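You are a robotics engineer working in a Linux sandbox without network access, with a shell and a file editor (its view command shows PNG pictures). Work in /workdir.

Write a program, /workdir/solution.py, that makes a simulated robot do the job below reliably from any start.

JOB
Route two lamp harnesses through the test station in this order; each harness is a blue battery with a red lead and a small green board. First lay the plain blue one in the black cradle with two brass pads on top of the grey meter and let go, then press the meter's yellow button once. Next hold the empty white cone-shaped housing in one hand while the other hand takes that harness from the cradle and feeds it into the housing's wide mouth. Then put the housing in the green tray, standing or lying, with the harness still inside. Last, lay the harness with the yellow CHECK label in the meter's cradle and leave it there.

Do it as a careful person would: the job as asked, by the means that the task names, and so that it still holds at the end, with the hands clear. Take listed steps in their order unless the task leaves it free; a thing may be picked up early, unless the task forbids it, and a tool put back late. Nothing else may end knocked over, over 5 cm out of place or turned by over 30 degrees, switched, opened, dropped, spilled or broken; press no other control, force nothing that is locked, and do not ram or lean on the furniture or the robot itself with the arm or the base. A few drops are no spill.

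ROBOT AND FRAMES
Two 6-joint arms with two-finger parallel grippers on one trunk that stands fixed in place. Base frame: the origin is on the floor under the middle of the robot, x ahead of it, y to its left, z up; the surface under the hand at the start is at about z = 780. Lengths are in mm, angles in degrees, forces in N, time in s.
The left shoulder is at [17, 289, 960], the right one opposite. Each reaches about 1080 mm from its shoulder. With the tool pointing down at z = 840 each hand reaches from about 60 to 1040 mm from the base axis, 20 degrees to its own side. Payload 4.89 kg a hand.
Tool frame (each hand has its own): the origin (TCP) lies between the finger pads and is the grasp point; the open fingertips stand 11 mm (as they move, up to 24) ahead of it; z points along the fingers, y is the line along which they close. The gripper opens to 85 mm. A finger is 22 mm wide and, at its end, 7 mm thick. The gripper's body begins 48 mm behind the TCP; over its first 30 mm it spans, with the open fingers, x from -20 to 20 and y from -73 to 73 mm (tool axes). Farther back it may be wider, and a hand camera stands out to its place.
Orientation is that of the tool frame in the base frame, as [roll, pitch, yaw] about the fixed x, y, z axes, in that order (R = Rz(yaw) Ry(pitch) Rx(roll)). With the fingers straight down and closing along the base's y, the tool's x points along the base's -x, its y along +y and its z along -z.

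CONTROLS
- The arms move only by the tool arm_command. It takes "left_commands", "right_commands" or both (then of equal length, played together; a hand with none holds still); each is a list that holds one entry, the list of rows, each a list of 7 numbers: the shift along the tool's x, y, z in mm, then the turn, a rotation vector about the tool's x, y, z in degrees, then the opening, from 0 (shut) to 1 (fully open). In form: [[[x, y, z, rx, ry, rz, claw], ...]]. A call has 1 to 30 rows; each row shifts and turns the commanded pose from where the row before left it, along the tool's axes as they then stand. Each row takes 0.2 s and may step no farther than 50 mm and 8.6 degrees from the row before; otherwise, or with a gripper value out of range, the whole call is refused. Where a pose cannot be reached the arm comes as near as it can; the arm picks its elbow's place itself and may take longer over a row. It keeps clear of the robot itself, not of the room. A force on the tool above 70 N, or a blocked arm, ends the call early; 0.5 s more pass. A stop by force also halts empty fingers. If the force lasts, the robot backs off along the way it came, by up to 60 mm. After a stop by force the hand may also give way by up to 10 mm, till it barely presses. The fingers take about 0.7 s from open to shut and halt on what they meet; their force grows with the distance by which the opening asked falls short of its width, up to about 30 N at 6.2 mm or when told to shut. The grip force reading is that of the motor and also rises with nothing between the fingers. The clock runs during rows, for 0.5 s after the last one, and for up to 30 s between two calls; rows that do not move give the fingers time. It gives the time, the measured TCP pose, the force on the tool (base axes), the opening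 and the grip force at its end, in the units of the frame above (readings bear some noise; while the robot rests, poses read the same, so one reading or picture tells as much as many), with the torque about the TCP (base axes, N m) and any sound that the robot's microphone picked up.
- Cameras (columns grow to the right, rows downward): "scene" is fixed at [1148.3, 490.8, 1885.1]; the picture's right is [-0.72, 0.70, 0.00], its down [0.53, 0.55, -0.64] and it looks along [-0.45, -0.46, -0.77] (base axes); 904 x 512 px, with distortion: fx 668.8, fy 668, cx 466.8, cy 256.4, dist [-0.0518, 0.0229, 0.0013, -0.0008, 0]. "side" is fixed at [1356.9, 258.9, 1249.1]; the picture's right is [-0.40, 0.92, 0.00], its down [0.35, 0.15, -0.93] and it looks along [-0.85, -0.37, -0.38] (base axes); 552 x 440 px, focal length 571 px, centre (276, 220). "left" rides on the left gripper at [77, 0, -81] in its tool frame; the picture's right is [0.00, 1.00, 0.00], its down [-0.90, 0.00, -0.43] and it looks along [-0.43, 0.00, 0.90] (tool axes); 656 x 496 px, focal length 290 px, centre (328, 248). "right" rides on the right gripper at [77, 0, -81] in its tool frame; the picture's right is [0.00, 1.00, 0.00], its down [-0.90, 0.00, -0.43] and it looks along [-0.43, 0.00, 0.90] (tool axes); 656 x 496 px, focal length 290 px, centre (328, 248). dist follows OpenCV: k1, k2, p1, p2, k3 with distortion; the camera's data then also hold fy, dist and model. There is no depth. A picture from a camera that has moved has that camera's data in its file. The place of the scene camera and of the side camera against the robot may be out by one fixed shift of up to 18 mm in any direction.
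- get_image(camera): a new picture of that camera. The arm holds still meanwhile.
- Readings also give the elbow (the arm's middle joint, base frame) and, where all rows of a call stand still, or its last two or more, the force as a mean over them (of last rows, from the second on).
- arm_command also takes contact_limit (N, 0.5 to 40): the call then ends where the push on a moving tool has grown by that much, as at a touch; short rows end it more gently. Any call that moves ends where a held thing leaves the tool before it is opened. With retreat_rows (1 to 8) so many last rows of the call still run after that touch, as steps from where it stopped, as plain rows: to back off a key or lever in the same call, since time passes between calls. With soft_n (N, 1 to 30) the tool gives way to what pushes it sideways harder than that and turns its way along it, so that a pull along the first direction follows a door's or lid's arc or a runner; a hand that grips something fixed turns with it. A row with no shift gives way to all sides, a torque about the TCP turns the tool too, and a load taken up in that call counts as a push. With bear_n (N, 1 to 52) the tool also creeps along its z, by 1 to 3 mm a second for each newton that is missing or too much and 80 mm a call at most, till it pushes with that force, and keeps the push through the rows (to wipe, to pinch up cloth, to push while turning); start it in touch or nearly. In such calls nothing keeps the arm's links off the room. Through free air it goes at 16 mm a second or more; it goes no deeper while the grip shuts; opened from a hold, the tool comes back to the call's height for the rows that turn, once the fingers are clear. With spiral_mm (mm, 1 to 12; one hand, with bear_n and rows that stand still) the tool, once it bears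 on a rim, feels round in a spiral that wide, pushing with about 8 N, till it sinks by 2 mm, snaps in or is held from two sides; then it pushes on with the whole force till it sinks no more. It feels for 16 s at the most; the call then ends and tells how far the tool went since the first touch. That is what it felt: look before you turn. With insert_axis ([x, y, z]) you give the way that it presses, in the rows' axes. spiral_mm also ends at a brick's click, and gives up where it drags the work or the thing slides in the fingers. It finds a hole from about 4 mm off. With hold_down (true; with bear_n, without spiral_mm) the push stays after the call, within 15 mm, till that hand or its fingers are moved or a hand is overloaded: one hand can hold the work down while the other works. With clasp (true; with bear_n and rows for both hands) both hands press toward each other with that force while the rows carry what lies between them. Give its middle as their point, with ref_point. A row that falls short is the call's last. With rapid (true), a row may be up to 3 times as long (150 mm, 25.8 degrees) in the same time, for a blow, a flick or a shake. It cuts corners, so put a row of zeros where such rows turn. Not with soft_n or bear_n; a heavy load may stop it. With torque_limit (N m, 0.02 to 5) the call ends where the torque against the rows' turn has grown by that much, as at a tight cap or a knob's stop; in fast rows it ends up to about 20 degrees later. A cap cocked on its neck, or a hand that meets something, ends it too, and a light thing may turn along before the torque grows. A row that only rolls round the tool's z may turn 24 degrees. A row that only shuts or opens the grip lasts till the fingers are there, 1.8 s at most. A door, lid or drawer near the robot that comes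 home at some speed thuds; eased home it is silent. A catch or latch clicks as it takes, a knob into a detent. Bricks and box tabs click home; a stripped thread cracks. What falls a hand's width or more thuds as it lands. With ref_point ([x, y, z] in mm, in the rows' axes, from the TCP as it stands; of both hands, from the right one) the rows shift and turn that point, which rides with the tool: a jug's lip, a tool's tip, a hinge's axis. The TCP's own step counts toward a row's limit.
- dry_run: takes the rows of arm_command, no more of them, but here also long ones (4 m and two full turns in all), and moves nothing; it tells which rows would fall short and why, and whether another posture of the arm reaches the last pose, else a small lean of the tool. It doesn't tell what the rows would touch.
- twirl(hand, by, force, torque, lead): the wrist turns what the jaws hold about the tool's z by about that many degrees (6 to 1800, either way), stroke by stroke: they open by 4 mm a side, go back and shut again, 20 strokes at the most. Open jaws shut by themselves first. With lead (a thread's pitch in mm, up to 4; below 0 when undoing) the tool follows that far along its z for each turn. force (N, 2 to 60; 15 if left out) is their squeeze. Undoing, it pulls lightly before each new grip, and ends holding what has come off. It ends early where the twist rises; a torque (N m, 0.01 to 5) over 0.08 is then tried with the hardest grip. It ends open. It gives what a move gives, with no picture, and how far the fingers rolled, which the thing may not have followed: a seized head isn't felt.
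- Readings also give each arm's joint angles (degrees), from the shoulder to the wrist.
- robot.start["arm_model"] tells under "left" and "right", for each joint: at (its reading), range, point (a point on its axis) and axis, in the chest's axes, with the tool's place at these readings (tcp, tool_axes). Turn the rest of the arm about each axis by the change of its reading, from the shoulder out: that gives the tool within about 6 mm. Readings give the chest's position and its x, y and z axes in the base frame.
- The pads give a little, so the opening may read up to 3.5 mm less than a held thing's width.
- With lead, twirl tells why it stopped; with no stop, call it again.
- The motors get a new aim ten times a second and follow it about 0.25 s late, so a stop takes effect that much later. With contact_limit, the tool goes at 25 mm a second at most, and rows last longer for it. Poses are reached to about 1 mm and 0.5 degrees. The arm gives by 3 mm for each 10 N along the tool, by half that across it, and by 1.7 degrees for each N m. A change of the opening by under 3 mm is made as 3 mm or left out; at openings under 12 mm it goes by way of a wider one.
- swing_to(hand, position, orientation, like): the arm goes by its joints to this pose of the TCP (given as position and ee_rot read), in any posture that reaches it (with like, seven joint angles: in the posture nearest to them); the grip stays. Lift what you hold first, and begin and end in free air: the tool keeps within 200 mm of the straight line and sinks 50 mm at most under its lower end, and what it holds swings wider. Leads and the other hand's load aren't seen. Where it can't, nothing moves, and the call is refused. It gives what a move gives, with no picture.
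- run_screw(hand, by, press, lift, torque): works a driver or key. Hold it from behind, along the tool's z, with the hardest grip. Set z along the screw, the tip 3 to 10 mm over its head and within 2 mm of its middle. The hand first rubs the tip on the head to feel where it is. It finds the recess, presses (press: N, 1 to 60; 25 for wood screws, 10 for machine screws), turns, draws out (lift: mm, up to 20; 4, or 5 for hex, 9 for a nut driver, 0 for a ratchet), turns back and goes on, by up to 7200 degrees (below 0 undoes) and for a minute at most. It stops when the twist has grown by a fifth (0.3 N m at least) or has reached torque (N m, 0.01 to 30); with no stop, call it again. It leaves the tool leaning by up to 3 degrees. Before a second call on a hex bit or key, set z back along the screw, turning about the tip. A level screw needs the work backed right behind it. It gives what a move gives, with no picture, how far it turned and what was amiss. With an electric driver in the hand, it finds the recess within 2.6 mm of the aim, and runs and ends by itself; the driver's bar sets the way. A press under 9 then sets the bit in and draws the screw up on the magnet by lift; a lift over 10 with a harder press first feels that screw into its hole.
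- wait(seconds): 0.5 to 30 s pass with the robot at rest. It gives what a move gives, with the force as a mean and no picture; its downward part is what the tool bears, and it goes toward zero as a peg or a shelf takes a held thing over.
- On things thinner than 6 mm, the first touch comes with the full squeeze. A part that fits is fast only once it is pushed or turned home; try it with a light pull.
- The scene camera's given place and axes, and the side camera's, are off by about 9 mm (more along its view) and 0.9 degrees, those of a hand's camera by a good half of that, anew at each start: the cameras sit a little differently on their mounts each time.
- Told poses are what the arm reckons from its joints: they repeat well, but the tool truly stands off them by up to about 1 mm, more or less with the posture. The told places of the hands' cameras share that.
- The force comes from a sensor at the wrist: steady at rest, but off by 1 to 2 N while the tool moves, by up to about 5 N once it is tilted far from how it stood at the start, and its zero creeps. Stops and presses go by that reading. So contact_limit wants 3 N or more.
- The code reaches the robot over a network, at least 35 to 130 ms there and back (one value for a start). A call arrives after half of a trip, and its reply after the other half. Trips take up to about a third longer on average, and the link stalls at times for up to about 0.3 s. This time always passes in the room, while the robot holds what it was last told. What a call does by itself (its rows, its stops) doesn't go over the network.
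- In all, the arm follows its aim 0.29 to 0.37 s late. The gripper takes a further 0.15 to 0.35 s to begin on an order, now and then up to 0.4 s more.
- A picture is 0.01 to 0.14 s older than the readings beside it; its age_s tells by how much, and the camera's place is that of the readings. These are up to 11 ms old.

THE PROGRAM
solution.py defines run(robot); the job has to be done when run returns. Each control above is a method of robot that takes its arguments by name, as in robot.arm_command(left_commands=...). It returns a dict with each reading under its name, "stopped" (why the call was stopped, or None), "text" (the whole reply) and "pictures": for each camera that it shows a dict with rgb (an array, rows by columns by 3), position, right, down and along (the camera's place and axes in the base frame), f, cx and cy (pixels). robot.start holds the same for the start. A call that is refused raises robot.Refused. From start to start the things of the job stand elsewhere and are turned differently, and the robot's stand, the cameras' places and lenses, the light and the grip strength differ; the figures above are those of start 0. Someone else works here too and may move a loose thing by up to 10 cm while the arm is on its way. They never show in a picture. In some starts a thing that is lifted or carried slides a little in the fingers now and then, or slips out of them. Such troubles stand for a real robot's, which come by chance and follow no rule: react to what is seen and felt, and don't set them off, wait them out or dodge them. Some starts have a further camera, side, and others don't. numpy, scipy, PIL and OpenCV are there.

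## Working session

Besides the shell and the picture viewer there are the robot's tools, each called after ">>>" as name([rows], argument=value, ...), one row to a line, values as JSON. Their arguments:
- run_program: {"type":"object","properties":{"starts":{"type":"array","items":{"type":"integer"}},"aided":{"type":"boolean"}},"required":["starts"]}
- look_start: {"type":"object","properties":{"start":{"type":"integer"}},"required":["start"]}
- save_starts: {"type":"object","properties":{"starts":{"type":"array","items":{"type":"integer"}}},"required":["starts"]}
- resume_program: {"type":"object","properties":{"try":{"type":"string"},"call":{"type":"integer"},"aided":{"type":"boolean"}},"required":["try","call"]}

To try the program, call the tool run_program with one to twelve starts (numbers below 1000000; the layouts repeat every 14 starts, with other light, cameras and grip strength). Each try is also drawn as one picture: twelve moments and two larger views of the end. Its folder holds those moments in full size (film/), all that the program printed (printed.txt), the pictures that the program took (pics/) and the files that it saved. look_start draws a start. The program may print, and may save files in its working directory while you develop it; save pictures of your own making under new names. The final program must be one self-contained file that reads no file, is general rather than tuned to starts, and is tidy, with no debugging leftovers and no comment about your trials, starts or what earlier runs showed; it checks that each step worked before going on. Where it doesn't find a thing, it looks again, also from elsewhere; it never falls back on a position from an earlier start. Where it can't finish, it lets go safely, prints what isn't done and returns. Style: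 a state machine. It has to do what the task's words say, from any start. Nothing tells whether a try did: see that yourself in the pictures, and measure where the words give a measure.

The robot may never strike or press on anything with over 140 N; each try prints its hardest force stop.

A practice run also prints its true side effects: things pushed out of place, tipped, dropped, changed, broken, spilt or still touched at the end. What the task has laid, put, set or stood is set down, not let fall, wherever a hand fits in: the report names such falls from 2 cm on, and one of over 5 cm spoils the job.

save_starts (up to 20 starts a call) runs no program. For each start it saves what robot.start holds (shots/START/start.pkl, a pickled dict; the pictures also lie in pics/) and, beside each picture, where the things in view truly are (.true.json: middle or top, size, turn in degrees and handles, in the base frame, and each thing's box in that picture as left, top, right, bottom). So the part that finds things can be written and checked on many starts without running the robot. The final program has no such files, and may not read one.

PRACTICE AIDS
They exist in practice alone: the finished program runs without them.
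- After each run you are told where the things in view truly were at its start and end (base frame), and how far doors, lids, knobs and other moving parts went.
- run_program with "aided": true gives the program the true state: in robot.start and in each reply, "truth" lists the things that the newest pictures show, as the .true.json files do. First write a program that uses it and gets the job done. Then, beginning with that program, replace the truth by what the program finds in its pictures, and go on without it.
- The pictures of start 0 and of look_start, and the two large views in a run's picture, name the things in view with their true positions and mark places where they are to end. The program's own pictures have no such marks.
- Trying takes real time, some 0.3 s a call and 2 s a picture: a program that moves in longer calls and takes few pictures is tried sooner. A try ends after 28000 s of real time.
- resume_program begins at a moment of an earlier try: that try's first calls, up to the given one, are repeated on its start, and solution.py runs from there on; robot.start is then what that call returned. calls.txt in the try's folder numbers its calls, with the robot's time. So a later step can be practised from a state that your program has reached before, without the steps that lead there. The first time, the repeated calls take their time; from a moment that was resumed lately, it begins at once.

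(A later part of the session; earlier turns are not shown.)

>>> run_program(starts=[420,421,422,423,424,425,426,427,429,430,431])

```text
start 420: the program ran to its end; ended at 243 s after 115 calls; force stops 0; side effects: none; picture: runs/016_start420/film.png
truly, at the start (base frame, mm): battery middle [688.0, 50.0, 789.0], turned -90.0 degrees; meter cradle top [955.0, -70.0, 836.0], turned -90.0 degrees; yellow test button middle [882.0, -115.0, 835.0], slid to -0.0 (shut 0.0, open 4.0); empty housing middle [633.0, -223.0, 816.0], turned 130.0 degrees; green pass tray top [457.0, -70.0, 784.0], turned -94.0 degrees; suspect battery middle [688.0, 170.0, 789.0], turned -90.0 degrees; green pass tray middle [457.0, -70.0, 805.0], turned -94.0 degrees; driver board middle [668.0, 141.0, 782.0], turned to -0.0 degrees (shut 0.0, open 170.0); driver board middle [670.0, 27.0, 782.0], turned to -0.0 degrees (shut 0.0, open 170.0)
truly, at the end (base frame, mm): battery middle [461.0, -73.0, 798.0], turned -176.0 degrees; meter cradle top [955.0, -70.0, 836.0], turned -90.0 degrees; yellow test button middle [882.0, -115.0, 835.0], slid to -0.0 (shut 0.0, open 4.0); empty housing middle [461.0, -69.0, 806.0], turned 137.0 degrees; green pass tray top [457.0, -70.0, 784.0], turned -94.0 degrees; suspect battery middle [944.0, -71.0, 845.0], turned -15.0 degrees; battery lead middle [938.0, -107.0, 844.0], turned to 0.0 degrees (shut 0.0, open 110.0); battery lead middle [941.0, -116.0, 843.0], turned to -0.2 degrees (shut 0.0, open 110.0); driver board middle [967.0, -96.0, 837.0], turned to -0.0 degrees (shut 0.0, open 170.0); battery lead middle [957.0, -115.0, 840.0], turned to 0.3 degrees (shut 0.0, open 110.0); battery lead middle [949.0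, -120.0, 841.0], turned to 0.3 degrees (shut 0.0, open 110.0); tester mains switch middle [873.0, 160.0, 812.0], turned to -24.0 degrees (shut -24.0, open 24.0); sprung thread contact middle [950.0, 206.0, 871.0], slid to -0.0 (shut 0.0, open 4.0); press ram middle [826.0, 654.0, 1079.0], slid to 0.0 (shut 0.0, open 105.0); hand brush middle [1350.0, 99.0, 1059.0], turned -82.0 degrees
truly, parts that move: yellow test button slides from 0 (shut) to 4 (open) mm: -0 at the start, -0 to 4 on the way, -0 at the end; driver board turns from 0 (shut) to 170 (open) degrees: -0 at the start, -0 to -0 on the way, -0 at the end; driver board turns from 0 (shut) to 170 (open) degrees: -0 at the start, -0 to -0 on the way, -0 at the end; tester mains switch turns from -24 (shut) to 24 (open) degrees: -24 at the start, -24 to -24 on the way, -24 at the end; sprung thread contact slides from 0 (shut) to 4 (open) mm: -0 at the start, -0 to -0 on the way, -0 at the end; battery lead turns from 0 (shut) to 110 (open) degrees: -0 at the start, -0 to -0 on the way, -0 at the end; battery lead turns from 0 (shut) to 110 (open) degrees: 0.2 at the start, 0.2 to 0.2 on the way, 0.2 at the end; red air valve lever turns from 0 (shut) to 90 (open) degrees: 0 at the start, 0 to 0 on the way, 0 at the end
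trouble 0 [('drop', 'LAY_PLAIN', 'plain', 0.3)]
LAY_PLAIN: the plain slipped from the right hand
The job is done.

start 421: the program ran to its end; ended at 118 s after 68 calls; force stops 0; side effects: none; picture: runs/016_start421/film.png
truly, at the start (base frame, mm): battery middle [738.0, 100.0, 789.0], turned -90.0 degrees; meter cradle top [1005.0, -20.0, 836.0], turned -90.0 degrees; yellow test button middle [932.0, -65.0, 835.0], slid to -0.0 (shut 0.0, open 4.0); empty housing middle [685.0, 31.0, 816.0], turned -144.0 degrees; green pass tray top [446.0, -196.0, 784.0], turned -13.0 degrees; suspect battery middle [738.0, 220.0, 789.0], turned -90.0 degrees; green pass tray middle [446.0, -196.0, 805.0], turned -13.0 degrees; driver board middle [718.0, 191.0, 782.0], turned to -0.0 degrees (shut 0.0, open 170.0); driver board middle [720.0, 77.0, 782.0], turned to -0.0 degrees (shut 0.0, open 170.0)
truly, at the end (base frame, mm): battery middle [996.0, -21.0, 848.0], turned -29.0 degrees; meter cradle top [1005.0, -20.0, 836.0], turned -90.0 degrees; yellow test button middle [932.0, -65.0, 835.0], slid to -0.0 (shut 0.0, open 4.0); empty housing middle [543.0, 241.0, 816.0], turned -154.0 degrees; green pass tray top [446.0, -196.0, 784.0], turned -13.0 degrees; suspect battery middle [738.0, 220.0, 789.0], turned -90.0 degrees; battery lead middle [987.0, -65.0, 849.0], turned to -25.8 degrees (shut 0.0, open 110.0); battery lead middle [987.0, -56.0, 850.0], turned to -13.3 degrees (shut 0.0, open 110.0); driver board middle [981.0, -38.0, 841.0], turned to -30.9 degrees (shut 0.0, open 170.0); battery lead middle [693.0, 212.0, 787.0], turned to 0.0 degrees (shut 0.0, open 110.0); battery lead middle [691.0, 202.0, 786.0], turned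 to -0.0 degrees (shut 0.0, open 110.0); battery lead middle [701.0, 216.0, 789.0], turned to 0.0 degrees (shut 0.0, open 110.0); driver board middle [718.0, 191.0, 782.0], turned to -0.0 degrees (shut 0.0, open 170.0); tester mains switch middle [923.0, 210.0, 812.0], turned to -24.0 degrees (shut -24.0, open 24.0)
truly, parts that move: yellow test button slides from 0 (shut) to 4 (open) mm: -0 at the start, -0 to 4 on the way, -0 at the end; driver board turns from 0 (shut) to 170 (open) degrees: -0 at the start, -0 to -0 on the way, -0 at the end; driver board turns from 0 (shut) to 170 (open) degrees: -0 at the start, -0 to -0 on the way, -0 at the end; tester mains switch turns from -24 (shut) to 24 (open) degrees: -24 at the start, -24 to -24 on the way, -24 at the end; battery lead turns from 0 (shut) to 110 (open) degrees: -0 at the start, -0 to -0 on the way, -0 at the end; battery lead turns from 0 (shut) to 110 (open) degrees: -0 at the start, -0 to -0 on the way, -0 at the end; battery lead turns from 0 (shut) to 110 (open) degrees: -0 at the start, -0 to 0.3 on the way, 0.3 at the end; battery lead turns from 0 (shut) to 110 (open) degrees: 0.2 at the start, 0.2 to 0.2 on the way, 0.2 at the end
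trouble 1 [('drop', 'LAY_PLAIN', 'plain', 0.85)]
LAY_PLAIN: the plain slipped from the right hand
PICK_PLAIN: the plain is out of reach
PICK_TESTED: the plain is out of reach
PICK_TESTED: the plain is out of reach
PICK_TESTED: the plain is out of reach
PICK_TESTED: the plain is out of reach
PICK_TESTED: the plain is out of reach
PICK_TESTED: the plain is out of reach
PICK_TESTED: the plain is out of reach
PICK_TESTED: the plain is out of reach
PICK_TESTED: the plain is out of reach
PICK_TESTED: the plain is out of reach
PICK_TESTED: the plain is out of reach
Not done: feeding it into the housing, putting the housing in the tray, laying the CHECK harness in the cradle

start 422: the program ran to its end; ended at 251 s after 116 calls; force stops 0; side effects: none; picture: runs/016_start422/film.png
truly, at the start (base frame, mm): battery middle [738.0, 100.0, 789.0], turned -90.0 degrees; meter cradle top [1005.0, -20.0, 836.0], turned -90.0 degrees; yellow test button middle [932.0, -65.0, 835.0], slid to -0.0 (shut 0.0, open 4.0); empty housing middle [811.0, -79.0, 816.0], turned -180.0 degrees; green pass tray top [518.0, -40.0, 784.0], turned 41.0 degrees; suspect battery middle [738.0, 220.0, 789.0], turned -90.0 degrees; green pass tray middle [518.0, -40.0, 805.0], turned 41.0 degrees; driver board middle [718.0, 191.0, 782.0], turned to -0.0 degrees (shut 0.0, open 170.0); driver board middle [720.0, 77.0, 782.0], turned to -0.0 degrees (shut 0.0, open 170.0)
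truly, at the end (base frame, mm): battery middle [510.0, -37.0, 798.0], turned 127.0 degrees; meter cradle top [1005.0, -20.0, 836.0], turned -90.0 degrees; yellow test button middle [932.0, -65.0, 835.0], slid to -0.0 (shut 0.0, open 4.0); empty housing middle [516.0, -36.0, 806.0], turned 127.0 degrees; green pass tray top [518.0, -40.0, 784.0], turned 41.0 degrees; suspect battery middle [1004.0, -21.0, 845.0], turned -45.0 degrees; battery lead middle [981.0, -49.0, 844.0], turned to -0.2 degrees (shut 0.0, open 110.0); battery lead middle [978.0, -58.0, 843.0], turned to 0.1 degrees (shut 0.0, open 110.0); driver board middle [1011.0, -55.0, 837.0], turned to -0.0 degrees (shut 0.0, open 170.0); battery lead middle [993.0, -66.0, 840.0], turned to -0.1 degrees (shut 0.0, open 110.0); battery lead middle [984.0, -66.0, 841.0], turned to 0.1 degrees (shut 0.0, open 110.0); sprung thread contact middle [1000.0, 256.0, 871.0], slid to -0.0 (shut 0.0, open 4.0); tester mains switch middle [923.0, 210.0, 812.0], turned to -24.0 degrees (shut -24.0, open 24.0)
truly, parts that move: yellow test button slides from 0 (shut) to 4 (open) mm: -0 at the start, -0 to 4 on the way, -0 at the end; driver board turns from 0 (shut) to 170 (open) degrees: -0 at the start, -0 to -0 on the way, -0 at the end; driver board turns from 0 (shut) to 170 (open) degrees: -0 at the start, -0 to -0 on the way, -0 at the end; tester mains switch turns from -24 (shut) to 24 (open) degrees: -24 at the start, -24 to -24 on the way, -24 at the end; sprung thread contact slides from 0 (shut) to 4 (open) mm: -0 at the start, -0 to -0 on the way, -0 at the end; battery lead turns from 0 (shut) to 110 (open) degrees: -0 at the start, -0.3 to -0 on the way, -0.3 at the end; battery lead turns from 0 (shut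) to 110 (open) degrees: 0.2 at the start, 0.2 to 0.3 on the way, 0.3 at the end; battery lead turns from 0 (shut) to 110 (open) degrees: -0 at the start, -0 to -0 on the way, -0 at the end
trouble 2 [('drop', 'FEED', 'housing', 0.5)]
FEED: the housing slipped from the left hand
The job is done.

start 423: the program ran to its end; ended at 287 s after 144 calls; force stops 0; side effects: none; picture: runs/016_start423/film.png
truly, at the start (base frame, mm): battery middle [688.0, 50.0, 789.0], turned -90.0 degrees; meter cradle top [955.0, -70.0, 836.0], turned -90.0 degrees; yellow test button middle [882.0, -115.0, 835.0], slid to -0.0 (shut 0.0, open 4.0); empty housing middle [573.0, 48.0, 816.0], turned 49.0 degrees; green pass tray top [527.0, -320.0, 784.0], turned 89.0 degrees; suspect battery middle [688.0, 170.0, 789.0], turned -90.0 degrees; green pass tray middle [527.0, -320.0, 805.0], turned 89.0 degrees; battery lead middle [643.0, 162.0, 787.0], turned to 0.0 degrees (shut 0.0, open 110.0); driver board middle [668.0, 141.0, 782.0], turned to -0.0 degrees (shut 0.0, open 170.0); driver board middle [670.0, 27.0, 782.0], turned to -0.0 degrees (shut 0.0, open 170.0)
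truly, at the end (base frame, mm): battery middle [529.0, -325.0, 798.0], turned -2.0 degrees; meter cradle top [955.0, -70.0, 836.0], turned -90.0 degrees; yellow test button middle [882.0, -115.0, 835.0], slid to -0.0 (shut 0.0, open 4.0); empty housing middle [528.0, -330.0, 806.0], turned -165.0 degrees; green pass tray top [527.0, -320.0, 784.0], turned 89.0 degrees; suspect battery middle [946.0, -69.0, 845.0], turned -16.0 degrees; battery lead middle [940.0, -106.0, 844.0], turned to -0.0 degrees (shut 0.0, open 110.0); battery lead middle [942.0, -115.0, 843.0], turned to -0.3 degrees (shut 0.0, open 110.0); driver board middle [968.0, -96.0, 837.0], turned to -0.0 degrees (shut 0.0, open 170.0); battery lead middle [958.0, -114.0, 841.0], turned to -0.3 degrees (shut 0.0, open 110.0); battery lead middle [950.0, -119.0, 842.0], turned to -0.0 degrees (shut 0.0, open 110.0); tester mains switch middle [873.0, 160.0, 812.0], turned to -24.0 degrees (shut -24.0, open 24.0); press ram middle [826.0, 654.0, 1079.0], slid to 0.0 (shut 0.0, open 105.0)
truly, parts that move: yellow test button slides from 0 (shut) to 4 (open) mm: -0 at the start, -0 to 4 on the way, -0 at the end; battery lead turns from 0 (shut) to 110 (open) degrees: 0 at the start, 0 to 0 on the way, 0 at the end; driver board turns from 0 (shut) to 170 (open) degrees: -0 at the start, -0 to -0 on the way, -0 at the end; driver board turns from 0 (shut) to 170 (open) degrees: -0 at the start, -0 to -0 on the way, -0 at the end; tester mains switch turns from -24 (shut) to 24 (open) degrees: -24 at the start, -24 to -24 on the way, -24 at the end; battery lead turns from 0 (shut) to 110 (open) degrees: -0 at the start, -0 to -0 on the way, -0 at the end; battery lead turns from 0 (shut) to 110 (open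) degrees: 0.2 at the start, 0.2 to 0.2 on the way, 0.2 at the end; battery lead turns from 0 (shut) to 110 (open) degrees: 0 at the start, 0 to 0 on the way, 0 at the end
trouble 3 [('drop', 'FEED', 'plain', 0.15)]
FEED: the plain slipped from the right hand
The job is done.

start 424: the program ran to its end; ended at 347 s after 188 calls; force stops 0; side effects: none; picture: runs/016_start424/film.png
truly, at the start (base frame, mm): battery middle [738.0, 150.0, 789.0], turned -90.0 degrees; meter cradle top [1005.0, 30.0, 836.0], turned -90.0 degrees; yellow test button middle [932.0, -15.0, 835.0], slid to -0.0 (shut 0.0, open 4.0); empty housing middle [761.0, -229.0, 816.0], turned -5.0 degrees; green pass tray top [447.0, -159.0, 784.0], turned -179.0 degrees; suspect battery middle [738.0, 270.0, 789.0], turned -90.0 degrees; green pass tray middle [447.0, -159.0, 805.0], turned -179.0 degrees; driver board middle [718.0, 241.0, 782.0], turned to -0.0 degrees (shut 0.0, open 170.0); driver board middle [720.0, 127.0, 782.0], turned to -0.0 degrees (shut 0.0, open 170.0)
truly, at the end (base frame, mm): battery middle [441.0, -150.0, 799.0], turned -98.0 degrees; meter cradle top [1005.0, 30.0, 836.0], turned -90.0 degrees; yellow test button middle [932.0, -15.0, 835.0], slid to -0.0 (shut 0.0, open 4.0); empty housing middle [447.0, -154.0, 806.0], turned -96.0 degrees; green pass tray top [447.0, -159.0, 784.0], turned -179.0 degrees; suspect battery middle [1002.0, 29.0, 845.0], turned -45.0 degrees; battery lead middle [979.0, 0.0, 844.0], turned to -0.6 degrees (shut 0.0, open 110.0); battery lead middle [976.0, -8.0, 843.0], turned to -0.7 degrees (shut 0.0, open 110.0); driver board middle [1009.0, -5.0, 837.0], turned to 1.8 degrees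 (shut 0.0, open 170.0); battery lead middle [991.0, -16.0, 841.0], turned to 0.1 degrees (shut 0.0, open 110.0); battery lead middle [982.0, -16.0, 842.0], turned to 0.3 degrees (shut 0.0, open 110.0); tester mains switch middle [923.0, 260.0, 812.0], turned to -24.0 degrees (shut -24.0, open 24.0); sprung thread contact middle [1000.0, 306.0, 871.0], slid to -0.0 (shut 0.0, open 4.0); hand brush middle [1400.0, 199.0, 1059.0], turned -82.0 degrees
truly, parts that move: yellow test button slides from 0 (shut) to 4 (open) mm: -0 at the start, -0 to 4 on the way, -0 at the end; driver board turns from 0 (shut) to 170 (open) degrees: -0 at the start, -0 to -0 on the way, -0 at the end; driver board turns from 0 (shut) to 170 (open) degrees: -0 at the start, -0 to -0 on the way, -0 at the end; tester mains switch turns from -24 (shut) to 24 (open) degrees: -24 at the start, -24 to -24 on the way, -24 at the end; sprung thread contact slides from 0 (shut) to 4 (open) mm: -0 at the start, -0 to -0 on the way, -0 at the end; driver board turns from 0 (shut) to 170 (open) degrees: -0 at the start, -1.8 to 1.9 on the way, 1.8 at the end; battery lead turns from 0 (shut) to 110 (open) degrees: -0 at the start, -0 to -0 on the way, -0 at the end; battery lead turns from 0 (shut) to 110 (open) degrees: 0.2 at the start, 0.2 to 0.7 on the way, 0.6 at the end
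trouble 4 [('drop', 'FEED', 'plain', 0.8)]
FEED: the plain slipped from the right hand
PICK_TESTED: the plain is not where the hand goes
LAY_SUSPECT: no way to set the suspect down
LAY_SUSPECT: no way to set the suspect down
The job is done.

start 425: the program ran to its end; ended at 242 s after 115 calls; force stops 0; side effects: none; picture: runs/016_start425/film.png
truly, at the start (base frame, mm): battery middle [638.0, 150.0, 789.0], turned -90.0 degrees; meter cradle top [905.0, 30.0, 836.0], turned -90.0 degrees; yellow test button middle [832.0, -15.0, 835.0], slid to -0.0 (shut 0.0, open 4.0); empty housing middle [717.0, 65.0, 816.0], turned 163.0 degrees; green pass tray top [445.0, -184.0, 784.0], turned 44.0 degrees; suspect battery middle [638.0, 270.0, 789.0], turned -90.0 degrees; driver board middle [618.0, 241.0, 782.0], turned to -0.0 degrees (shut 0.0, open 170.0); green pass tray middle [445.0, -184.0, 805.0], turned 44.0 degrees; driver board middle [620.0, 127.0, 782.0], turned to -0.0 degrees (shut 0.0, open 170.0); tester mains switch middle [823.0, 260.0, 812.0], turned to -24.0 degrees (shut -24.0, open 24.0)
truly, at the end (base frame, mm): battery middle [420.0, -207.0, 799.0], turned -44.0 degrees; meter cradle top [905.0, 30.0, 836.0], turned -90.0 degrees; yellow test button middle [832.0, -15.0, 835.0], slid to -0.0 (shut 0.0, open 4.0); empty housing middle [444.0, -184.0, 806.0], turned 178.0 degrees; green pass tray top [445.0, -184.0, 784.0], turned 44.0 degrees; suspect battery middle [896.0, 30.0, 845.0], turned -16.0 degrees; battery lead middle [891.0, -16.0, 843.0], turned to 0.0 degrees (shut 0.0, open 110.0); driver board middle [918.0, 3.0, 837.0], turned to -0.0 degrees (shut 0.0, open 170.0); press ram middle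 [776.0, 754.0, 1079.0], slid to 0.0 (shut 0.0, open 105.0); tester mains switch middle [823.0, 260.0, 812.0], turned to -24.0 degrees (shut -24.0, open 24.0); red air valve lever middle [905.0, 520.0, 885.0], turned to 0.0 degrees (shut 0.0, open 90.0); thin nylon block middle [706.0, 772.0, 840.0], turned -78.0 degrees
truly, parts that move: yellow test button slides from 0 (shut) to 4 (open) mm: -0 at the start, -0 to 4 on the way, -0 at the end; driver board turns from 0 (shut) to 170 (open) degrees: -0 at the start, -0 to -0 on the way, -0 at the end; driver board turns from 0 (shut) to 170 (open) degrees: -0 at the start, -0 to -0 on the way, -0 at the end; tester mains switch turns from -24 (shut) to 24 (open) degrees: -24 at the start, -24 to -24 on the way, -24 at the end; battery lead turns from 0 (shut) to 110 (open) degrees: -0 at the start, -0 to -0 on the way, -0 at the end; battery lead turns from 0 (shut) to 110 (open) degrees: 0.2 at the start, 0.2 to 0.2 on the way, 0.2 at the end; battery lead turns from 0 (shut) to 110 (open) degrees: -0 at the start, -0 to -0 on the way, -0 at the end; battery lead turns from 0 (shut) to 110 (open) degrees: -0 at the start, -0 to -0 on the way, -0 at the end
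trouble 5 [('drop', 'STOW', 'housing', 0.3)]
STOW: the housing slipped from the right hand
The job is done.

start 426: the program ran to its end; ended at 452 s after 256 calls; force stops 0; side effects: none; picture: runs/016_start426/film.png
truly, at the start (base frame, mm): battery middle [688.0, 150.0, 789.0], turned -90.0 degrees; meter cradle top [955.0, 30.0, 836.0], turned -90.0 degrees; yellow test button middle [882.0, -15.0, 835.0], slid to -0.0 (shut 0.0, open 4.0); empty housing middle [868.0, 182.0, 816.0], turned 123.0 degrees; green pass tray top [743.0, -207.0, 784.0], turned -85.0 degrees; suspect battery middle [688.0, 270.0, 789.0], turned -90.0 degrees; driver board middle [668.0, 241.0, 782.0], turned to -0.0 degrees (shut 0.0, open 170.0); driver board middle [670.0, 127.0, 782.0], turned to -0.0 degrees (shut 0.0, open 170.0)
truly, at the end (base frame, mm): battery middle [737.0, -204.0, 798.0], turned 83.0 degrees; meter cradle top [955.0, 30.0, 836.0], turned -90.0 degrees; yellow test button middle [882.0, -15.0, 835.0], slid to -0.0 (shut 0.0, open 4.0); empty housing middle [742.0, -207.0, 806.0], turned -97.0 degrees; green pass tray top [743.0, -207.0, 784.0], turned -85.0 degrees; suspect battery middle [954.0, 31.0, 845.0], turned 14.0 degrees; battery lead middle [956.0, 74.0, 844.0], turned to 35.1 degrees (shut 0.0, open 110.0); battery lead middle [965.0, 72.0, 844.0], turned to 13.3 degrees (shut 0.0, open 110.0); driver board middle [970.0, 42.0, 841.0], turned to 2.0 degrees (shut 0.0, open 170.0); tester mains switch middle [873.0, 260.0, 812.0], turned to -24.0 degrees (shut -24.0, open 24.0); driver board middle [721.0, -189.0, 812.0], turned to -16.9 degrees (shut 0.0, open 170.0); green pass tray middle [743.0,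 -207.0, 805.0], turned -85.0 degrees; red air valve lever middle [955.0, 520.0, 885.0], turned to 0.0 degrees (shut 0.0, open 90.0)
truly, parts that move: yellow test button slides from 0 (shut) to 4 (open) mm: -0 at the start, -0 to 4 on the way, -0 at the end; driver board turns from 0 (shut) to 170 (open) degrees: -0 at the start, -0 to -0 on the way, -0 at the end; driver board turns from 0 (shut) to 170 (open) degrees: -0 at the start, -0 to -0 on the way, -0 at the end; tester mains switch turns from -24 (shut) to 24 (open) degrees: -24 at the start, -24 to -24 on the way, -24 at the end; battery lead turns from 0 (shut) to 110 (open) degrees: 0.2 at the start, 0.2 to 0.7 on the way, 0.6 at the end; battery lead turns from 0 (shut) to 110 (open) degrees: -0 at the start, -0 to -0 on the way, -0 at the end; battery lead turns from 0 (shut) to 110 (open) degrees: 0.2 at the start, 0.2 to 0.2 on the way, 0.2 at the end; battery lead turns from 0 (shut) to 110 (open) degrees: -0 at the start, -0 to -0 on the way, -0 at the end
trouble 6 [('drop', 'LAY_SUSPECT', 'suspect', 0.5)]
LAY_SUSPECT: the suspect slipped from the right hand
PICK_SUSPECT: the suspect is not where the hand goes
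PICK_SUSPECT: the suspect is not where the hand goes
PICK_SUSPECT: the suspect is not where the hand goes
The job is done.

start 427: the program ran to its end; ended at 327 s after 159 calls; force stops 0; side effects: none; picture: runs/016_start427/film.png
truly, at the start (base frame, mm): battery middle [638.0, 100.0, 789.0], turned -90.0 degrees; meter cradle top [905.0, -20.0, 836.0], turned -90.0 degrees; yellow test button middle [832.0, -65.0, 835.0], slid to -0.0 (shut 0.0, open 4.0); empty housing middle [661.0, -186.0, 816.0], turned -140.0 degrees; green pass tray top [416.0, -8.0, 784.0], turned 161.0 degrees; suspect battery middle [638.0, 220.0, 789.0], turned -90.0 degrees; driver board middle [618.0, 191.0, 782.0], turned to -0.0 degrees (shut 0.0, open 170.0); tester mains switch middle [823.0, 210.0, 812.0], turned to -24.0 degrees (shut -24.0, open 24.0); red air valve lever middle [905.0, 470.0, 885.0], turned to 0.0 degrees (shut 0.0, open 90.0); driver board middle [620.0, 77.0, 782.0], turned to -0.0 degrees (shut 0.0, open 170.0); press ram middle [776.0, 704.0, 1079.0], slid to 0.0 (shut 0.0, open 105.0)
truly, at the end (base frame, mm): battery middle [386.0, 4.0, 798.0], turned 77.0 degrees; meter cradle top [905.0, -20.0, 836.0], turned -90.0 degrees; yellow test button middle [832.0, -65.0, 835.0], slid to -0.0 (shut 0.0, open 4.0); empty housing middle [415.0, 0.0, 806.0], turned 120.0 degrees; green pass tray top [416.0, -8.0, 784.0], turned 161.0 degrees; suspect battery middle [897.0, -21.0, 845.0], turned -16.0 degrees; battery lead middle [890.0, -58.0, 844.0], turned to 0.1 degrees (shut 0.0, open 110.0); battery lead middle [892.0, -67.0, 843.0], turned to 0.3 degrees (shut 0.0, open 110.0); driver board middle [919.0, -48.0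, 837.0], turned to -0.0 degrees (shut 0.0, open 170.0); battery lead middle [909.0, -66.0, 840.0], turned to -0.2 degrees (shut 0.0, open 110.0); battery lead middle [901.0, -71.0, 841.0], turned to -0.0 degrees (shut 0.0, open 110.0); tester mains switch middle [823.0, 210.0, 812.0], turned to -24.0 degrees (shut -24.0, open 24.0); press ram middle [776.0, 704.0, 1079.0], slid to 0.0 (shut 0.0, open 105.0); thin nylon block middle [706.0, 722.0, 840.0], turned -78.0 degrees; red air valve lever middle [905.0, 470.0, 885.0], turned to 0.0 degrees (shut 0.0, open 90.0); hand brush middle [1300.0, 149.0, 1059.0], turned -82.0 degrees
truly, parts that move: yellow test button slides from 0 (shut) to 4 (open) mm: -0 at the start, -0 to 4 on the way, -0 at the end; driver board turns from 0 (shut) to 170 (open) degrees: -0 at the start, -0 to -0 on the way, -0 at the end; tester mains switch turns from -24 (shut) to 24 (open) degrees: -24 at the start, -24 to -24 on the way, -24 at the end; red air valve lever turns from 0 (shut) to 90 (open) degrees: 0 at the start, 0 to 0 on the way, 0 at the end; driver board turns from 0 (shut) to 170 (open) degrees: -0 at the start, -0.4 to -0 on the way, -0 at the end; press ram slides from 0 (shut) to 105 (open) mm: 0 at the start, 0 to 0 on the way, 0 at the end; battery lead turns from 0 (shut) to 110 (open) degrees: -0 at the start, -0 to 0.1 on the way, 0.1 at the end; battery lead turns from 0 (shut) to 110 (open) degrees: 0.2 at the start, 0.2 to 0.3 on the way, 0.3 at the end
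trouble 7 [('drop', 'STOW', 'housing', 0.9)]
STOW: the housing slipped from the left hand
The job is done.

start 429: the program ran to its end; ended at 245 s after 119 calls; force stops 0; side effects: none; picture: runs/016_start429/film.png
truly, at the start (base frame, mm): battery middle [688.0, 150.0, 789.0], turned -90.0 degrees; meter cradle top [955.0, 30.0, 836.0], turned -90.0 degrees; yellow test button middle [882.0, -15.0, 835.0], slid to -0.0 (shut 0.0, open 4.0); empty housing middle [718.0, -59.0, 816.0], turned 34.0 degrees; green pass tray top [409.0, -114.0, 784.0], turned 15.0 degrees; suspect battery middle [688.0, 270.0, 789.0], turned -90.0 degrees; driver board middle [668.0, 241.0, 782.0], turned to -0.0 degrees (shut 0.0, open 170.0); green pass tray middle [409.0, -114.0, 805.0], turned 15.0 degrees; driver board middle [670.0, 127.0, 782.0], turned to -0.0 degrees (shut 0.0, open 170.0)
truly, at the end (base frame, mm): battery middle [405.0, -120.0, 798.0], turned 110.0 degrees; meter cradle top [955.0, 30.0, 836.0], turned -90.0 degrees; yellow test button middle [882.0, -15.0, 835.0], slid to -0.0 (shut 0.0, open 4.0); empty housing middle [410.0, -116.0, 806.0], turned -70.0 degrees; green pass tray top [409.0, -114.0, 784.0], turned 15.0 degrees; suspect battery middle [944.0, 29.0, 845.0], turned -20.0 degrees; driver board middle [965.0, 2.0, 837.0], turned to -0.0 degrees (shut 0.0, open 170.0); tester mains switch middle [873.0, 260.0, 812.0], turned to -24.0 degrees (shut -24.0, open 24.0)
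truly, parts that move: yellow test button slides from 0 (shut) to 4 (open) mm: -0 at the start, -0 to 4 on the way, -0 at the end; driver board turns from 0 (shut) to 170 (open) degrees: -0 at the start, -0 to -0 on the way, -0 at the end; driver board turns from 0 (shut) to 170 (open) degrees: -0 at the start, -0 to -0 on the way, -0 at the end; tester mains switch turns from -24 (shut) to 24 (open) degrees: -24 at the start, -24 to -24 on the way, -24 at the end; battery lead turns from 0 (shut) to 110 (open) degrees: -0 at the start, -0 to -0 on the way, -0 at the end; battery lead turns from 0 (shut) to 110 (open) degrees: 0.2 at the start, 0.2 to 0.2 on the way, 0.2 at the end; red air valve lever turns from 0 (shut) to 90 (open) degrees: 0 at the start, 0 to 0 on the way, 0 at the end; battery lead turns from 0 (shut) to 110 (open) degrees: -0 at the start, -0 to -0 on the way, -0 at the end
trouble 9 [('shift', 'PICK_PLAIN', 'plain'), ('shift', 'TAKE_HOUSING', 'housing'), ('shift', 'STOW', 'tray'), ('shift', 'PICK_SUSPECT', 'suspect')]
The job is done.

start 430: the program ran to its end; ended at 264 s after 124 calls; force stops 0; side effects: none; picture: runs/016_start430/film.png
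truly, at the start (base frame, mm): battery middle [638.0, 50.0, 789.0], turned -90.0 degrees; meter cradle top [905.0, -70.0, 836.0], turned -90.0 degrees; yellow test button middle [832.0, -115.0, 835.0], slid to -0.0 (shut 0.0, open 4.0); empty housing middle [770.0, -189.0, 816.0], turned -76.0 degrees; green pass tray top [383.0, -284.0, 784.0], turned 25.0 degrees; suspect battery middle [638.0, 170.0, 789.0], turned -90.0 degrees; driver board middle [618.0, 141.0, 782.0], turned to -0.0 degrees (shut 0.0, open 170.0); driver board middle [620.0, 27.0, 782.0], turned to -0.0 degrees (shut 0.0, open 170.0); tester mains switch middle [823.0, 160.0, 812.0], turned to -24.0 degrees (shut -24.0, open 24.0); green pass tray middle [383.0, -284.0, 805.0], turned 25.0 degrees
truly, at the end (base frame, mm): battery middle [378.0, -285.0, 798.0], turned 127.0 degrees; meter cradle top [905.0, -70.0, 836.0], turned -90.0 degrees; yellow test button middle [832.0, -115.0, 835.0], slid to -0.0 (shut 0.0, open 4.0); empty housing middle [387.0, -279.0, 806.0], turned -105.0 degrees; green pass tray top [383.0, -284.0, 784.0], turned 25.0 degrees; suspect battery middle [895.0, -72.0, 845.0], turned -14.0 degrees; battery lead middle [890.0, -108.0, 844.0], turned to -0.6 degrees (shut 0.0, open 110.0); battery lead middle [892.0, -117.0, 843.0], turned to -1.3 degrees (shut 0.0, open 110.0); driver board middle [918.0, -97.0, 838.0], turned to 3.5 degrees (shut 0.0, open 170.0); battery lead middle [909.0, -116.0, 841.0], turned to 1.1 degrees (shut 0.0, open 110.0); battery lead middle [901.0, -121.0, 842.0], turned to 1.1 degrees (shut 0.0, open 110.0); tester mains switch middle [823.0, 160.0, 812.0], turned to -24.0 degrees (shut -24.0, open 24.0); press ram middle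 [776.0, 654.0, 1079.0], slid to 0.0 (shut 0.0, open 105.0); red air valve lever middle [905.0, 420.0, 885.0], turned to 0.0 degrees (shut 0.0, open 90.0)
truly, parts that move: yellow test button slides from 0 (shut) to 4 (open) mm: -0 at the start, -0 to 3 on the way, -0 at the end; driver board turns from 0 (shut) to 170 (open) degrees: -0 at the start, -0 to -0 on the way, -0 at the end; driver board turns from 0 (shut) to 170 (open) degrees: -0 at the start, -0 to -0 on the way, -0 at the end; tester mains switch turns from -24 (shut) to 24 (open) degrees: -24 at the start, -24 to -24 on the way, -24 at the end; driver board turns from 0 (shut) to 170 (open) degrees: -0 at the start, -16.6 to 3.5 on the way, 3.5 at the end; red air valve lever turns from 0 (shut) to 90 (open) degrees: 0 at the start, 0 to 0 on the way, 0 at the end; battery lead turns from 0 (shut) to 110 (open) degrees: -0 at the start, -0 to -0 on the way, -0 at the end; battery lead turns from 0 (shut) to 110 (open) degrees: 0.2 at the start, 0.2 to 0.2 on the way, 0.2 at the end
trouble 10 [('slide', 'LAY_PLAIN', 'plain', 4, 4, 10), ('slide', 'FEED', 'plain', -4, -4, -10), ('slide', 'FEED', 'housing', 4, -3, 0), ('slide', 'LAY_SUSPECT', 'suspect', -4, -3, -8)]
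The job is done.

start 431: the program ran to its end; ended at 234 s after 111 calls; force stops 0; side effects: none; picture: runs/016_start431/film.png
truly, at the start (base frame, mm): battery middle [688.0, 100.0, 789.0], turned -90.0 degrees; meter cradle top [955.0, -20.0, 836.0], turned -90.0 degrees; yellow test button middle [882.0, -65.0, 835.0], slid to -0.0 (shut 0.0, open 4.0); empty housing middle [807.0, 118.0, 816.0], turned -25.0 degrees; green pass tray top [462.0, -122.0, 784.0], turned 118.0 degrees; suspect battery middle [688.0, 220.0, 789.0], turned -90.0 degrees; battery lead middle [641.0, 202.0, 786.0], turned to -0.0 degrees (shut 0.0, open 110.0); driver board middle [668.0, 191.0, 782.0], turned to -0.0 degrees (shut 0.0, open 170.0); green pass tray middle [462.0, -122.0, 805.0], turned 118.0 degrees; driver board middle [670.0, 77.0, 782.0], turned to -0.0 degrees (shut 0.0, open 170.0); tester mains switch middle [873.0, 210.0, 812.0], turned to -24.0 degrees (shut -24.0, open 24.0); red air valve lever middle [955.0, 470.0, 885.0], turned to 0.0 degrees (shut 0.0, open 90.0)
truly, at the end (base frame, mm): battery middle [459.0, -113.0, 798.0], turned 23.0 degrees; meter cradle top [955.0, -20.0, 836.0], turned -90.0 degrees; yellow test button middle [882.0, -65.0, 835.0], slid to -0.0 (shut 0.0, open 4.0); empty housing middle [461.0, -123.0, 806.0], turned -168.0 degrees; green pass tray top [462.0, -122.0, 784.0], turned 118.0 degrees; suspect battery middle [944.0, -19.0, 845.0], turned -15.0 degrees; battery lead middle [938.0, -56.0, 844.0], turned to 0.1 degrees (shut 0.0, open 110.0); battery lead middle [941.0, -65.0, 843.0], turned to 0.1 degrees (shut 0.0, open 110.0); driver board middle [967.0, -45.0, 837.0], turned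 to -0.0 degrees (shut 0.0, open 170.0); battery lead middle [957.0, -64.0, 840.0], turned to 0.2 degrees (shut 0.0, open 110.0); battery lead middle [949.0, -68.0, 841.0], turned to 0.3 degrees (shut 0.0, open 110.0); tester mains switch middle [873.0, 210.0, 812.0], turned to -24.0 degrees (shut -24.0, open 24.0)
truly, parts that move: yellow test button slides from 0 (shut) to 4 (open) mm: -0 at the start, -0 to 4 on the way, -0 at the end; battery lead turns from 0 (shut) to 110 (open) degrees: -0 at the start, -0 to -0 on the way, -0 at the end; driver board turns from 0 (shut) to 170 (open) degrees: -0 at the start, -0 to -0 on the way, -0 at the end; driver board turns from 0 (shut) to 170 (open) degrees: -0 at the start, -0 to -0 on the way, -0 at the end; tester mains switch turns from -24 (shut) to 24 (open) degrees: -24 at the start, -24 to -24 on the way, -24 at the end; red air valve lever turns from 0 (shut) to 90 (open) degrees: 0 at the start, 0 to 0 on the way, 0 at the end; battery lead turns from 0 (shut) to 110 (open) degrees: -0 at the start, -0 to -0 on the way, -0 at the end; battery lead turns from 0 (shut) to 110 (open) degrees: 0.2 at the start, 0.2 to 0.2 on the way, 0.2 at the end
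trouble 11 [('drop', 'TAKE_HOUSING', 'housing', 0.7)]
TAKE_HOUSING: the housing slipped from the left hand
The job is done.
```

```bash
cd /workdir; awk '/\*\* drop/,0' runs/016_start421/log.txt | cut -c1-200 | head -40; echo; awk '/\*\* drop/,/^FEED/' runs/016_start424/log.txt | cut -c1-200 | head -70;  awk '/^LAY_SUS/,0' runs/016_start424/log.txt | cut -c1-200 | head -30
```

```text
** drop ('drop', 'LAY_PLAIN', 'plain', 0.85) [973.6  20.1 916.8]
!! Setback('the plain slipped from the right hand')
RECOVER
  grip right 12.0 12.0 0.1
PICK_PLAIN
  at right [916.2 -78.6 989.5] az60 q [  7.  52.  45. 117.  66. 131.]
 look 36 right
    plain 0.91 [996.1 -19.9 845. ] az74 el0 s1 w31
  at right [ 938.8 -119.5  989.6] az60 q [  4.  54.  41. 114.  66. 128.]
 look 38 right
    plain 0.86 [995.9 -20.1 845. ] az73 el0 s1 w31
!! Setback('the plain is out of reach')
RECOVER
PRESS
  at right [929.5 -68.6 940.3] az70 q [  6.  58.  43. 118.  59. 121.]
 look 40 right
    meter 0.67 [1003.5  -18.5] 0.3 b[931.7 -63.9]; plain 0.95 [996.3 -19.3 845. ] az74 el0 s1 w31
  grip right 0 0.0 25.4
  feel right {'contact_limit': 6.0} at [930.2 -68.5 869.6] goal [930.1 -68.4 870.3] F [ 0.8 -1.6  1.3] None [] 93.2
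  feel right {'contact_limit': 8.0} at [930.2 -68.5 861.6] goal [930.1 -68.4 858.3] F [ 0.5 -0.6  5.8] None ['heard: click'] 95.8
PICK_TESTED
  at right [ 939.7 -118.9  988.5] az60 q [  4.  54.  42. 114.  65. 128.]
 look 49 right
    plain 0.87 [995.6 -19.5 845. ] az73 el0 s1 w31
!! Setback('the plain is out of reach')
RECOVER
PICK_TESTED
  at right [ 939.7 -118.9  988.5] az60 q [  4.  54.  42. 114.  65. 128.]
 look 50 right
    plain 0.86 [995.5 -19.3 845. ] az73 el0 s1 w31
!! Setback('the plain is out of reach')
RECOVER
PICK_TESTED
  at right [ 939.7 -118.9  988.5] az60 q [  4.  54.  42. 114.  65. 128.]
 look 51 right
    plain 0.88 [995.7 -20.2 845. ] az74 el0 s1 w31
!! Setback('the plain is out of reach')
RECOVER
PICK_TESTED
  at right [ 939.7 -118.9  988.5] az60 q [  4.  54.  42. 114.  65. 128.]

** drop ('drop', 'FEED', 'plain', 0.8) [737.9 -96.  952.8]
!! Setback('the plain slipped from the right hand')
RECOVER
  grip right 12.0 12.0 0.2
PICK_TESTED
 look 68 left
    held housing [-28.3   0.   17.1] -> [-28.3   0.   17.1] turn 0.0 gap 63.6
    blue in 0.0
  at right [ 737.5  -38.7 1012.3] az-90 q [ 24.  47.  42.  83. 104. -66.]
 look 72 right
    plain 0.58 [790.6 104.5 789. ] az67 el0 s-1 w30
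  at right [778.9  79.9 879.5] az67 q [ 17.  50.  77. 160.  58. 140.]
 look 76 right
    tray 0.00 --; plain 0.87 --; suspect 0.84 [736.9 273.1 789. ] az-1 el0 s1 w41
  at right [ 761.6   54.  1011.1] az60 q [ 22.  43.  53. 109.  81. 143.]
 look 78 right
    plain 0.76 --
 look 79 scene
  at right [ 626.2  -54.3 1011.8] az75 q [ 17.  20.  89. 117.  78. 123.]
 look 81 right
    plain 0.67 [788.5 107.5 789. ] az67 el0 s-1 w28
  at right [777.1  82.9 880.5] az67 q [ 18.  50.  76. 159.  58. 140.]
 look 83 right
    tray 0.00 --; plain 0.88 --; suspect 0.86 [737.  273.2 789. ] az-1 el0 s1 w41
  at right [ 760.1   57.6 1010.8] az60 q [ 22.  43.  53. 109.  80. 144.]
 look 85 right
    plain 0.76 --
 look 86 scene
  at right [ 625.1  -54.7 1011.4] az75 q [ 17.  20.  90. 118.  77. 122.]
 look 88 right
    plain 0.65 [789.2 107.7 789. ] az67 el0 s-1 w28
  at right [779.   81.8 877.8] az67 q [ 18.  50.  76. 159.  58. 140.]
 look 90 right
    tray 0.00 --; plain 0.91 --; suspect 0.87 [737.3 273.8 789. ] az0 el0 s1 w41
  at right [ 760.4   57.5 1011.7] az60 q [ 22.  43.  53. 109.  81. 143.]
 look 92 right
    plain 0.75 --
 look 93 scene
  at right [ 624.7  -53.6 1012.2] az75 q [ 17.  20.  90. 118.  77. 123.]
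 look 95 right
    plain 0.66 [789.4 107.4 789. ] az67 el0 s-1 w28
  at right [778.6  81.5 877.6] az67 q [ 17.  50.  76. 158.  57. 140.]
 look 97 right
    tray 0.00 --; plain 0.90 --; suspect 0.88 [737.7 273.  789. ] az0 el0 s1 w41
  at right [ 759.7   58.9 1012. ] az60 q [ 23.  43.  54. 110.  81. 144.]
 look 99 right
    plain 0.72 --
 look 100 scene
  at right [ 626.1  -55.  1011.7] az75 q [ 17.  20.  89. 117.  77. 123.]
 look 102 right
    plain 0.67 [788. 107. 789.] az65 el0 s-1 w27
  at right [777.5  82.8 879. ] az65 q [ 18.  50.  77. 161.  58. 142.]
 look 105 right
    tray 0.00 --; plain 0.88 --; suspect 0.84 [736.8 273.1 789. ] az-0 el0 s1 w41
  at right [ 758.6   57.2 1011.6] az60 q [ 23.  43.  54. 109.  81. 144.]
 look 107 right
    plain 0.74 --
 look 108 scene
  at right [ 625.6  -54.2 1012.1] az75 q [ 17.  20.  89. 117.  77. 122.]
 look 110 right
    plain 0.66 [789.6 108.2 789. ] az67 el0 s-1 w28
!! Setback('the plain is not where the hand goes')
RECOVER
PICK_TESTED
  at right [779.2  84.1 878.2] az67 q [ 18.  51.  76. 161.  58. 141.]
 look 114 right
    tray 0.00 --; plain 0.90 [788.2 107.5 789. ] az65 el0 s-1 w29; suspect 0.87 [737.  273.2 789. ] az-0 el0 s1 w41
  grip right 32.0 32.3 0.1
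  feel right {'contact_limit': 6.0} at [776.2  83.8 820.9] goal [776.8  83.  821.3] F [-0.4 -3.1  0.2] None [] 210.3
  feel right {'contact_limit': 3.0} at [777.4  82.6 809.5] goal [776.8  83.  801.3] F [-1.  -2.9  1.6] stopped in row 11 (right hand): the force on the tool change [] 213.2
LAY_SUSPECT
  at right [1006.6   33.1  931.5] az45 q [ 13.  76.  18. 135.  68. 157.]
 look 158 right
    held suspect [-13.4   0.    8.5] -> [-13.2   0.    8.3] turn 0.8 gap 18.5
    tray 0.00 --; housing 0.00 --
!! Setback('no way to set the suspect down')
RECOVER
LAY_SUSPECT
!! Setback('no way to set the suspect down')
RECOVER
  at right [781.4  43.4 875.4] az60 q [ 16.  48.  82. 165.  61. 145.]
 look 160 right
    held suspect [-13.2   0.    8.3] -> [-13.2   0.    8.7] turn -0.0 gap 18.5
    tray 0.00 --; housing 0.00 --
  feel right {'contact_limit': 6.0} at [781.9  42.7 816.9] goal [781.7  43.  817.7] F [-0.4 -3.2  0.3] None [] 305.0
  feel right {'contact_limit': 3.0} at [782.4  43.4 805.2] goal [781.7  43.  797.7] F [-0.3 -3.9  1.4] stopped in row 11 (right hand): the force on the tool change [] 307.6
  grip right 32.0 31.9 0.0
 look 168 right
    suspect 0.97 [779.7  41.5 789. ] az59 el0 s1 w38
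PICK_SUSPECT
  at right [781.5  43.7 874.7] az59 q [ 16.  48.  82. 167.  61. 146.]
 look 170 right
    tray 0.00 --; housing 0.00 --; suspect 0.98 [779.7  41.3 789. ] az59 el0 s1 w38
  grip right 32.0 31.5 0.0
  feel right {'contact_limit': 6.0} at [781.3  43.8 817.5] goal [781.3  43.9 817.6] F [-0.9 -3.7  0.2] None [] 322.8
  feel right {'contact_limit': 3.0} at [781.3  43.9 803.7] goal [781.3  43.9 797.6] F [-0.7 -3.   1.2] stopped in row 13 (right hand): the force on the tool change [] 326.0
  grip right 0.0 18.5 33.8
LAY_SUSPECT
  at right [1006.    33.8  931.7] az45 q [ 13.  76.  18. 134.  68. 156.]
 look 179 right
```

```bash
cd /workdir; awk '/\*\* drop/,0' runs/016_start426/log.txt | cut -c1-170 | grep -v '^ look' | head -90
```

```text
** drop ('drop', 'LAY_SUSPECT', 'suspect', 0.5) [832.9 181.5 902. ]
!! Setback('the suspect slipped from the right hand')
RECOVER
  grip right 12.0 12.0 0.1
PICK_SUSPECT
  at right [718.8 181.2 989.4] az0 q [  39.   49.   53.  126.  108. -145.]
    suspect 0.71 [874.3 215.2 789. ] az-79 el-0 s-1 w29
  at left [879.1 192.3 873.6] az0 q [  6.  57.  44. 101.  90. 107.]
    tray 0.00 --; housing 0.03 --; suspect 0.71 [875.3 209.9 789. ] az-75 el-0 s-1 w17
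  grip left 32.0 31.6 0.1
  feel left {'contact_limit': 6.0} at [881.3 187.7 816.2] goal [881.2 187.7 816.7] F [0.8 0.1 0.2] None [] 247.0
  feel left {'contact_limit': 3.0} at [881.8 187.6 803.7] goal [881.2 187.7 796.7] F [ 0.3 -0.4  1.1] stopped in row 11 (left hand): the force on the tool changed [] 249.
  grip left 0.0 18.4 39.6
  at left [801.9 192.1 873.8] az0 q [  7.  45.  67. 112.  90. 167.]
    held suspect [-23.3   0.   15.7] -> [-23.3   0.   15.7] turn 0.0 gap 18.0
    tray 0.00 --; housing 0.00 --
  feel left {'contact_limit': 6.0} at [801.5 191.7 817.1] goal [801.9 192.  816.7] F [ 0.4  0.2 -0.2] None [] 261.9
  feel left {'contact_limit': 3.0} at [801.6 191.8 804.6] goal [801.9 192.  796.7] F [ 0.4 -0.1  0.6] stopped in row 11 (left hand): the force on the tool changed [] 264.
  grip left 32.0 31.6 0.1
    suspect 0.93 [784.5 215.6 789. ] az-17 el-0 s-1 w28
PICK_SUSPECT
  at right [758.4 223.2 879.5] az-17 q [  44.   69.   36.  131.  128. -128.]
    tray 0.00 --; housing 0.00 --; suspect 0.86 --
  at right [670.3 215.2 989. ] az0 q [  43.   48.   54.  126.  110. -141.]
    suspect 0.56 --
  at right [ 592.    28.8 1012.3] az-30 q [  34.   26.   80.  113.  103. -118.]
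    suspect 0.74 [786.4 218.1 789. ] az-16 el-0 s-1 w27
  at right [759.7 224.4 878.5] az-16 q [  43.   70.   36.  132.  128. -129.]
    tray 0.00 --; housing 0.00 --; suspect 0.84 --
  at right [671.3 217.8 988.6] az0 q [  43.   48.   54.  126.  110. -141.]
    suspect 0.59 --
  at right [ 590.8   28.8 1012.5] az-30 q [  34.   26.   80.  113.  104. -117.]
    suspect 0.73 [786.3 218.  789. ] az-16 el-0 s-1 w27
  at right [759.2 225.6 877.9] az-16 q [  44.   70.   36.  132.  128. -130.]
    tray 0.00 --; housing 0.00 --; suspect 0.86 --
  at right [671.4 216.7 989. ] az0 q [  43.   48.   54.  126.  110. -141.]
    suspect 0.60 --
  at right [ 591.7   28.3 1012.8] az-30 q [  34.   26.   80.  113.  103. -117.]
    suspect 0.74 [785.5 218.1 789. ] az-15 el-0 s-1 w27
  at right [760.2 225.2 879.1] az-15 q [  43.   69.   37.  133.  127. -131.]
    tray 0.00 --; housing 0.00 --; suspect 0.84 --
  at right [670.4 218.3 988.6] az0 q [  43.   48.   54.  125.  110. -141.]
    suspect 0.60 --
  at right [ 591.3   27.6 1012.4] az-30 q [  34.   26.   80.  113.  104. -117.]
    suspect 0.74 [786.8 218.2 789. ] az-16 el-0 s-1 w27
  at right [760.1 225.4 879.1] az-16 q [  44.   70.   36.  132.  127. -130.]
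    tray 0.00 --; housing 0.00 --; suspect 0.83 --
  at right [672.5 218.2 988.6] az0 q [  43.   49.   53.  125.  110. -141.]
    suspect 0.60 --
  at right [ 590.7   28.1 1012. ] az-30 q [  34.   26.   80.  114.  103. -117.]
    suspect 0.74 [786.3 218.2 789. ] az-16 el-0 s-1 w27
!! Setback('the suspect is not where the hand goes')
RECOVER
PICK_SUSPECT
  at right [760.2 225.  877.6] az-16 q [  44.   70.   35.  131.  128. -129.]
    tray 0.00 --; housing 0.00 --; suspect 0.86 --
  at right [670.7 218.6 987.7] az0 q [  43.   48.   54.  125.  110. -141.]
    suspect 0.60 --
  at right [ 591.3   27.8 1011.6] az-30 q [  34.   26.   80.  113.  104. -117.]
    suspect 0.74 [785.7 218.  789. ] az-16 el-0 s-1 w27
  at right [758.4 225.7 879.2] az-16 q [  43.   69.   36.  132.  127. -130.]
    tray 0.00 --; housing 0.00 --; suspect 0.84 --
  at right [671.6 218.2 988.9] az0 q [  43.   49.   54.  125.  110. -141.]
    suspect 0.60 --
  at right [ 590.9   28.4 1012.1] az-30 q [  34.   26.   80.  113.  103. -117.]
    suspect 0.74 [786.1 218.1 789. ] az-16 el-0 s-1 w27
  at right [758.9 225.  878.6] az-16 q [  44.   69.   36.  132.  127. -130.]
    tray 0.00 --; housing 0.00 --; suspect 0.84 --
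  at right [671.5 217.7 988.4] az0 q [  43.   48.   54.  126.  110. -142.]
    suspect 0.60 --
  at right [ 590.7   28.2 1011.3] az-30 q [  34.   26.   80.  113.  103. -117.]
    suspect 0.75 [786.5 218.3 789. ] az-16 el-0 s-1 w27
  at right [759.8 225.  878.2] az-16 q [  44.   70.   35.  131.  128. -129.]
    tray 0.00 --; housing 0.00 --; suspect 0.85 --
  at right [672.3 218.4 988.7] az0 q [  43.   48.   54.  126.  110. -141.]
    suspect 0.60 --
  at right [ 591.4   28.  1013. ] az-30 q [  34.   26.   80.  113.  104. -117.]
    suspect 0.75 [786.7 217.5 789. ] az-16 el-0 s-1 w27
  at right [760.5 224.8 878.6] az-16 q [  43.   70.   35.  131.  127. -129.]
    tray 0.00 --; housing 0.00 --; suspect 0.84 --
  at right [672.1 217.4 988.8] az0 q [  43.   48.   54.  126.  110. -141.]
    suspect 0.61 --
  at right [ 590.7   28.5 1013.2] az-30 q [  34.   26.   80.  112.  104. -117.]
    suspect 0.74 [786.3 218.  789. ] az-17 el-0 s-1 w27
!! Setback('the suspect is not where the hand goes')
RECOVER
PICK_SUSPECT
  at right [760.5 225.1 878.7] az-17 q [  44.   70.   35.  131.  128. -129.]
    tray 0.00 --; housing 0.00 --; suspect 0.84 --
  at right [672.7 217.5 989.1] az0 q [  43.   48.   54.  125.  110. -141.]
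```

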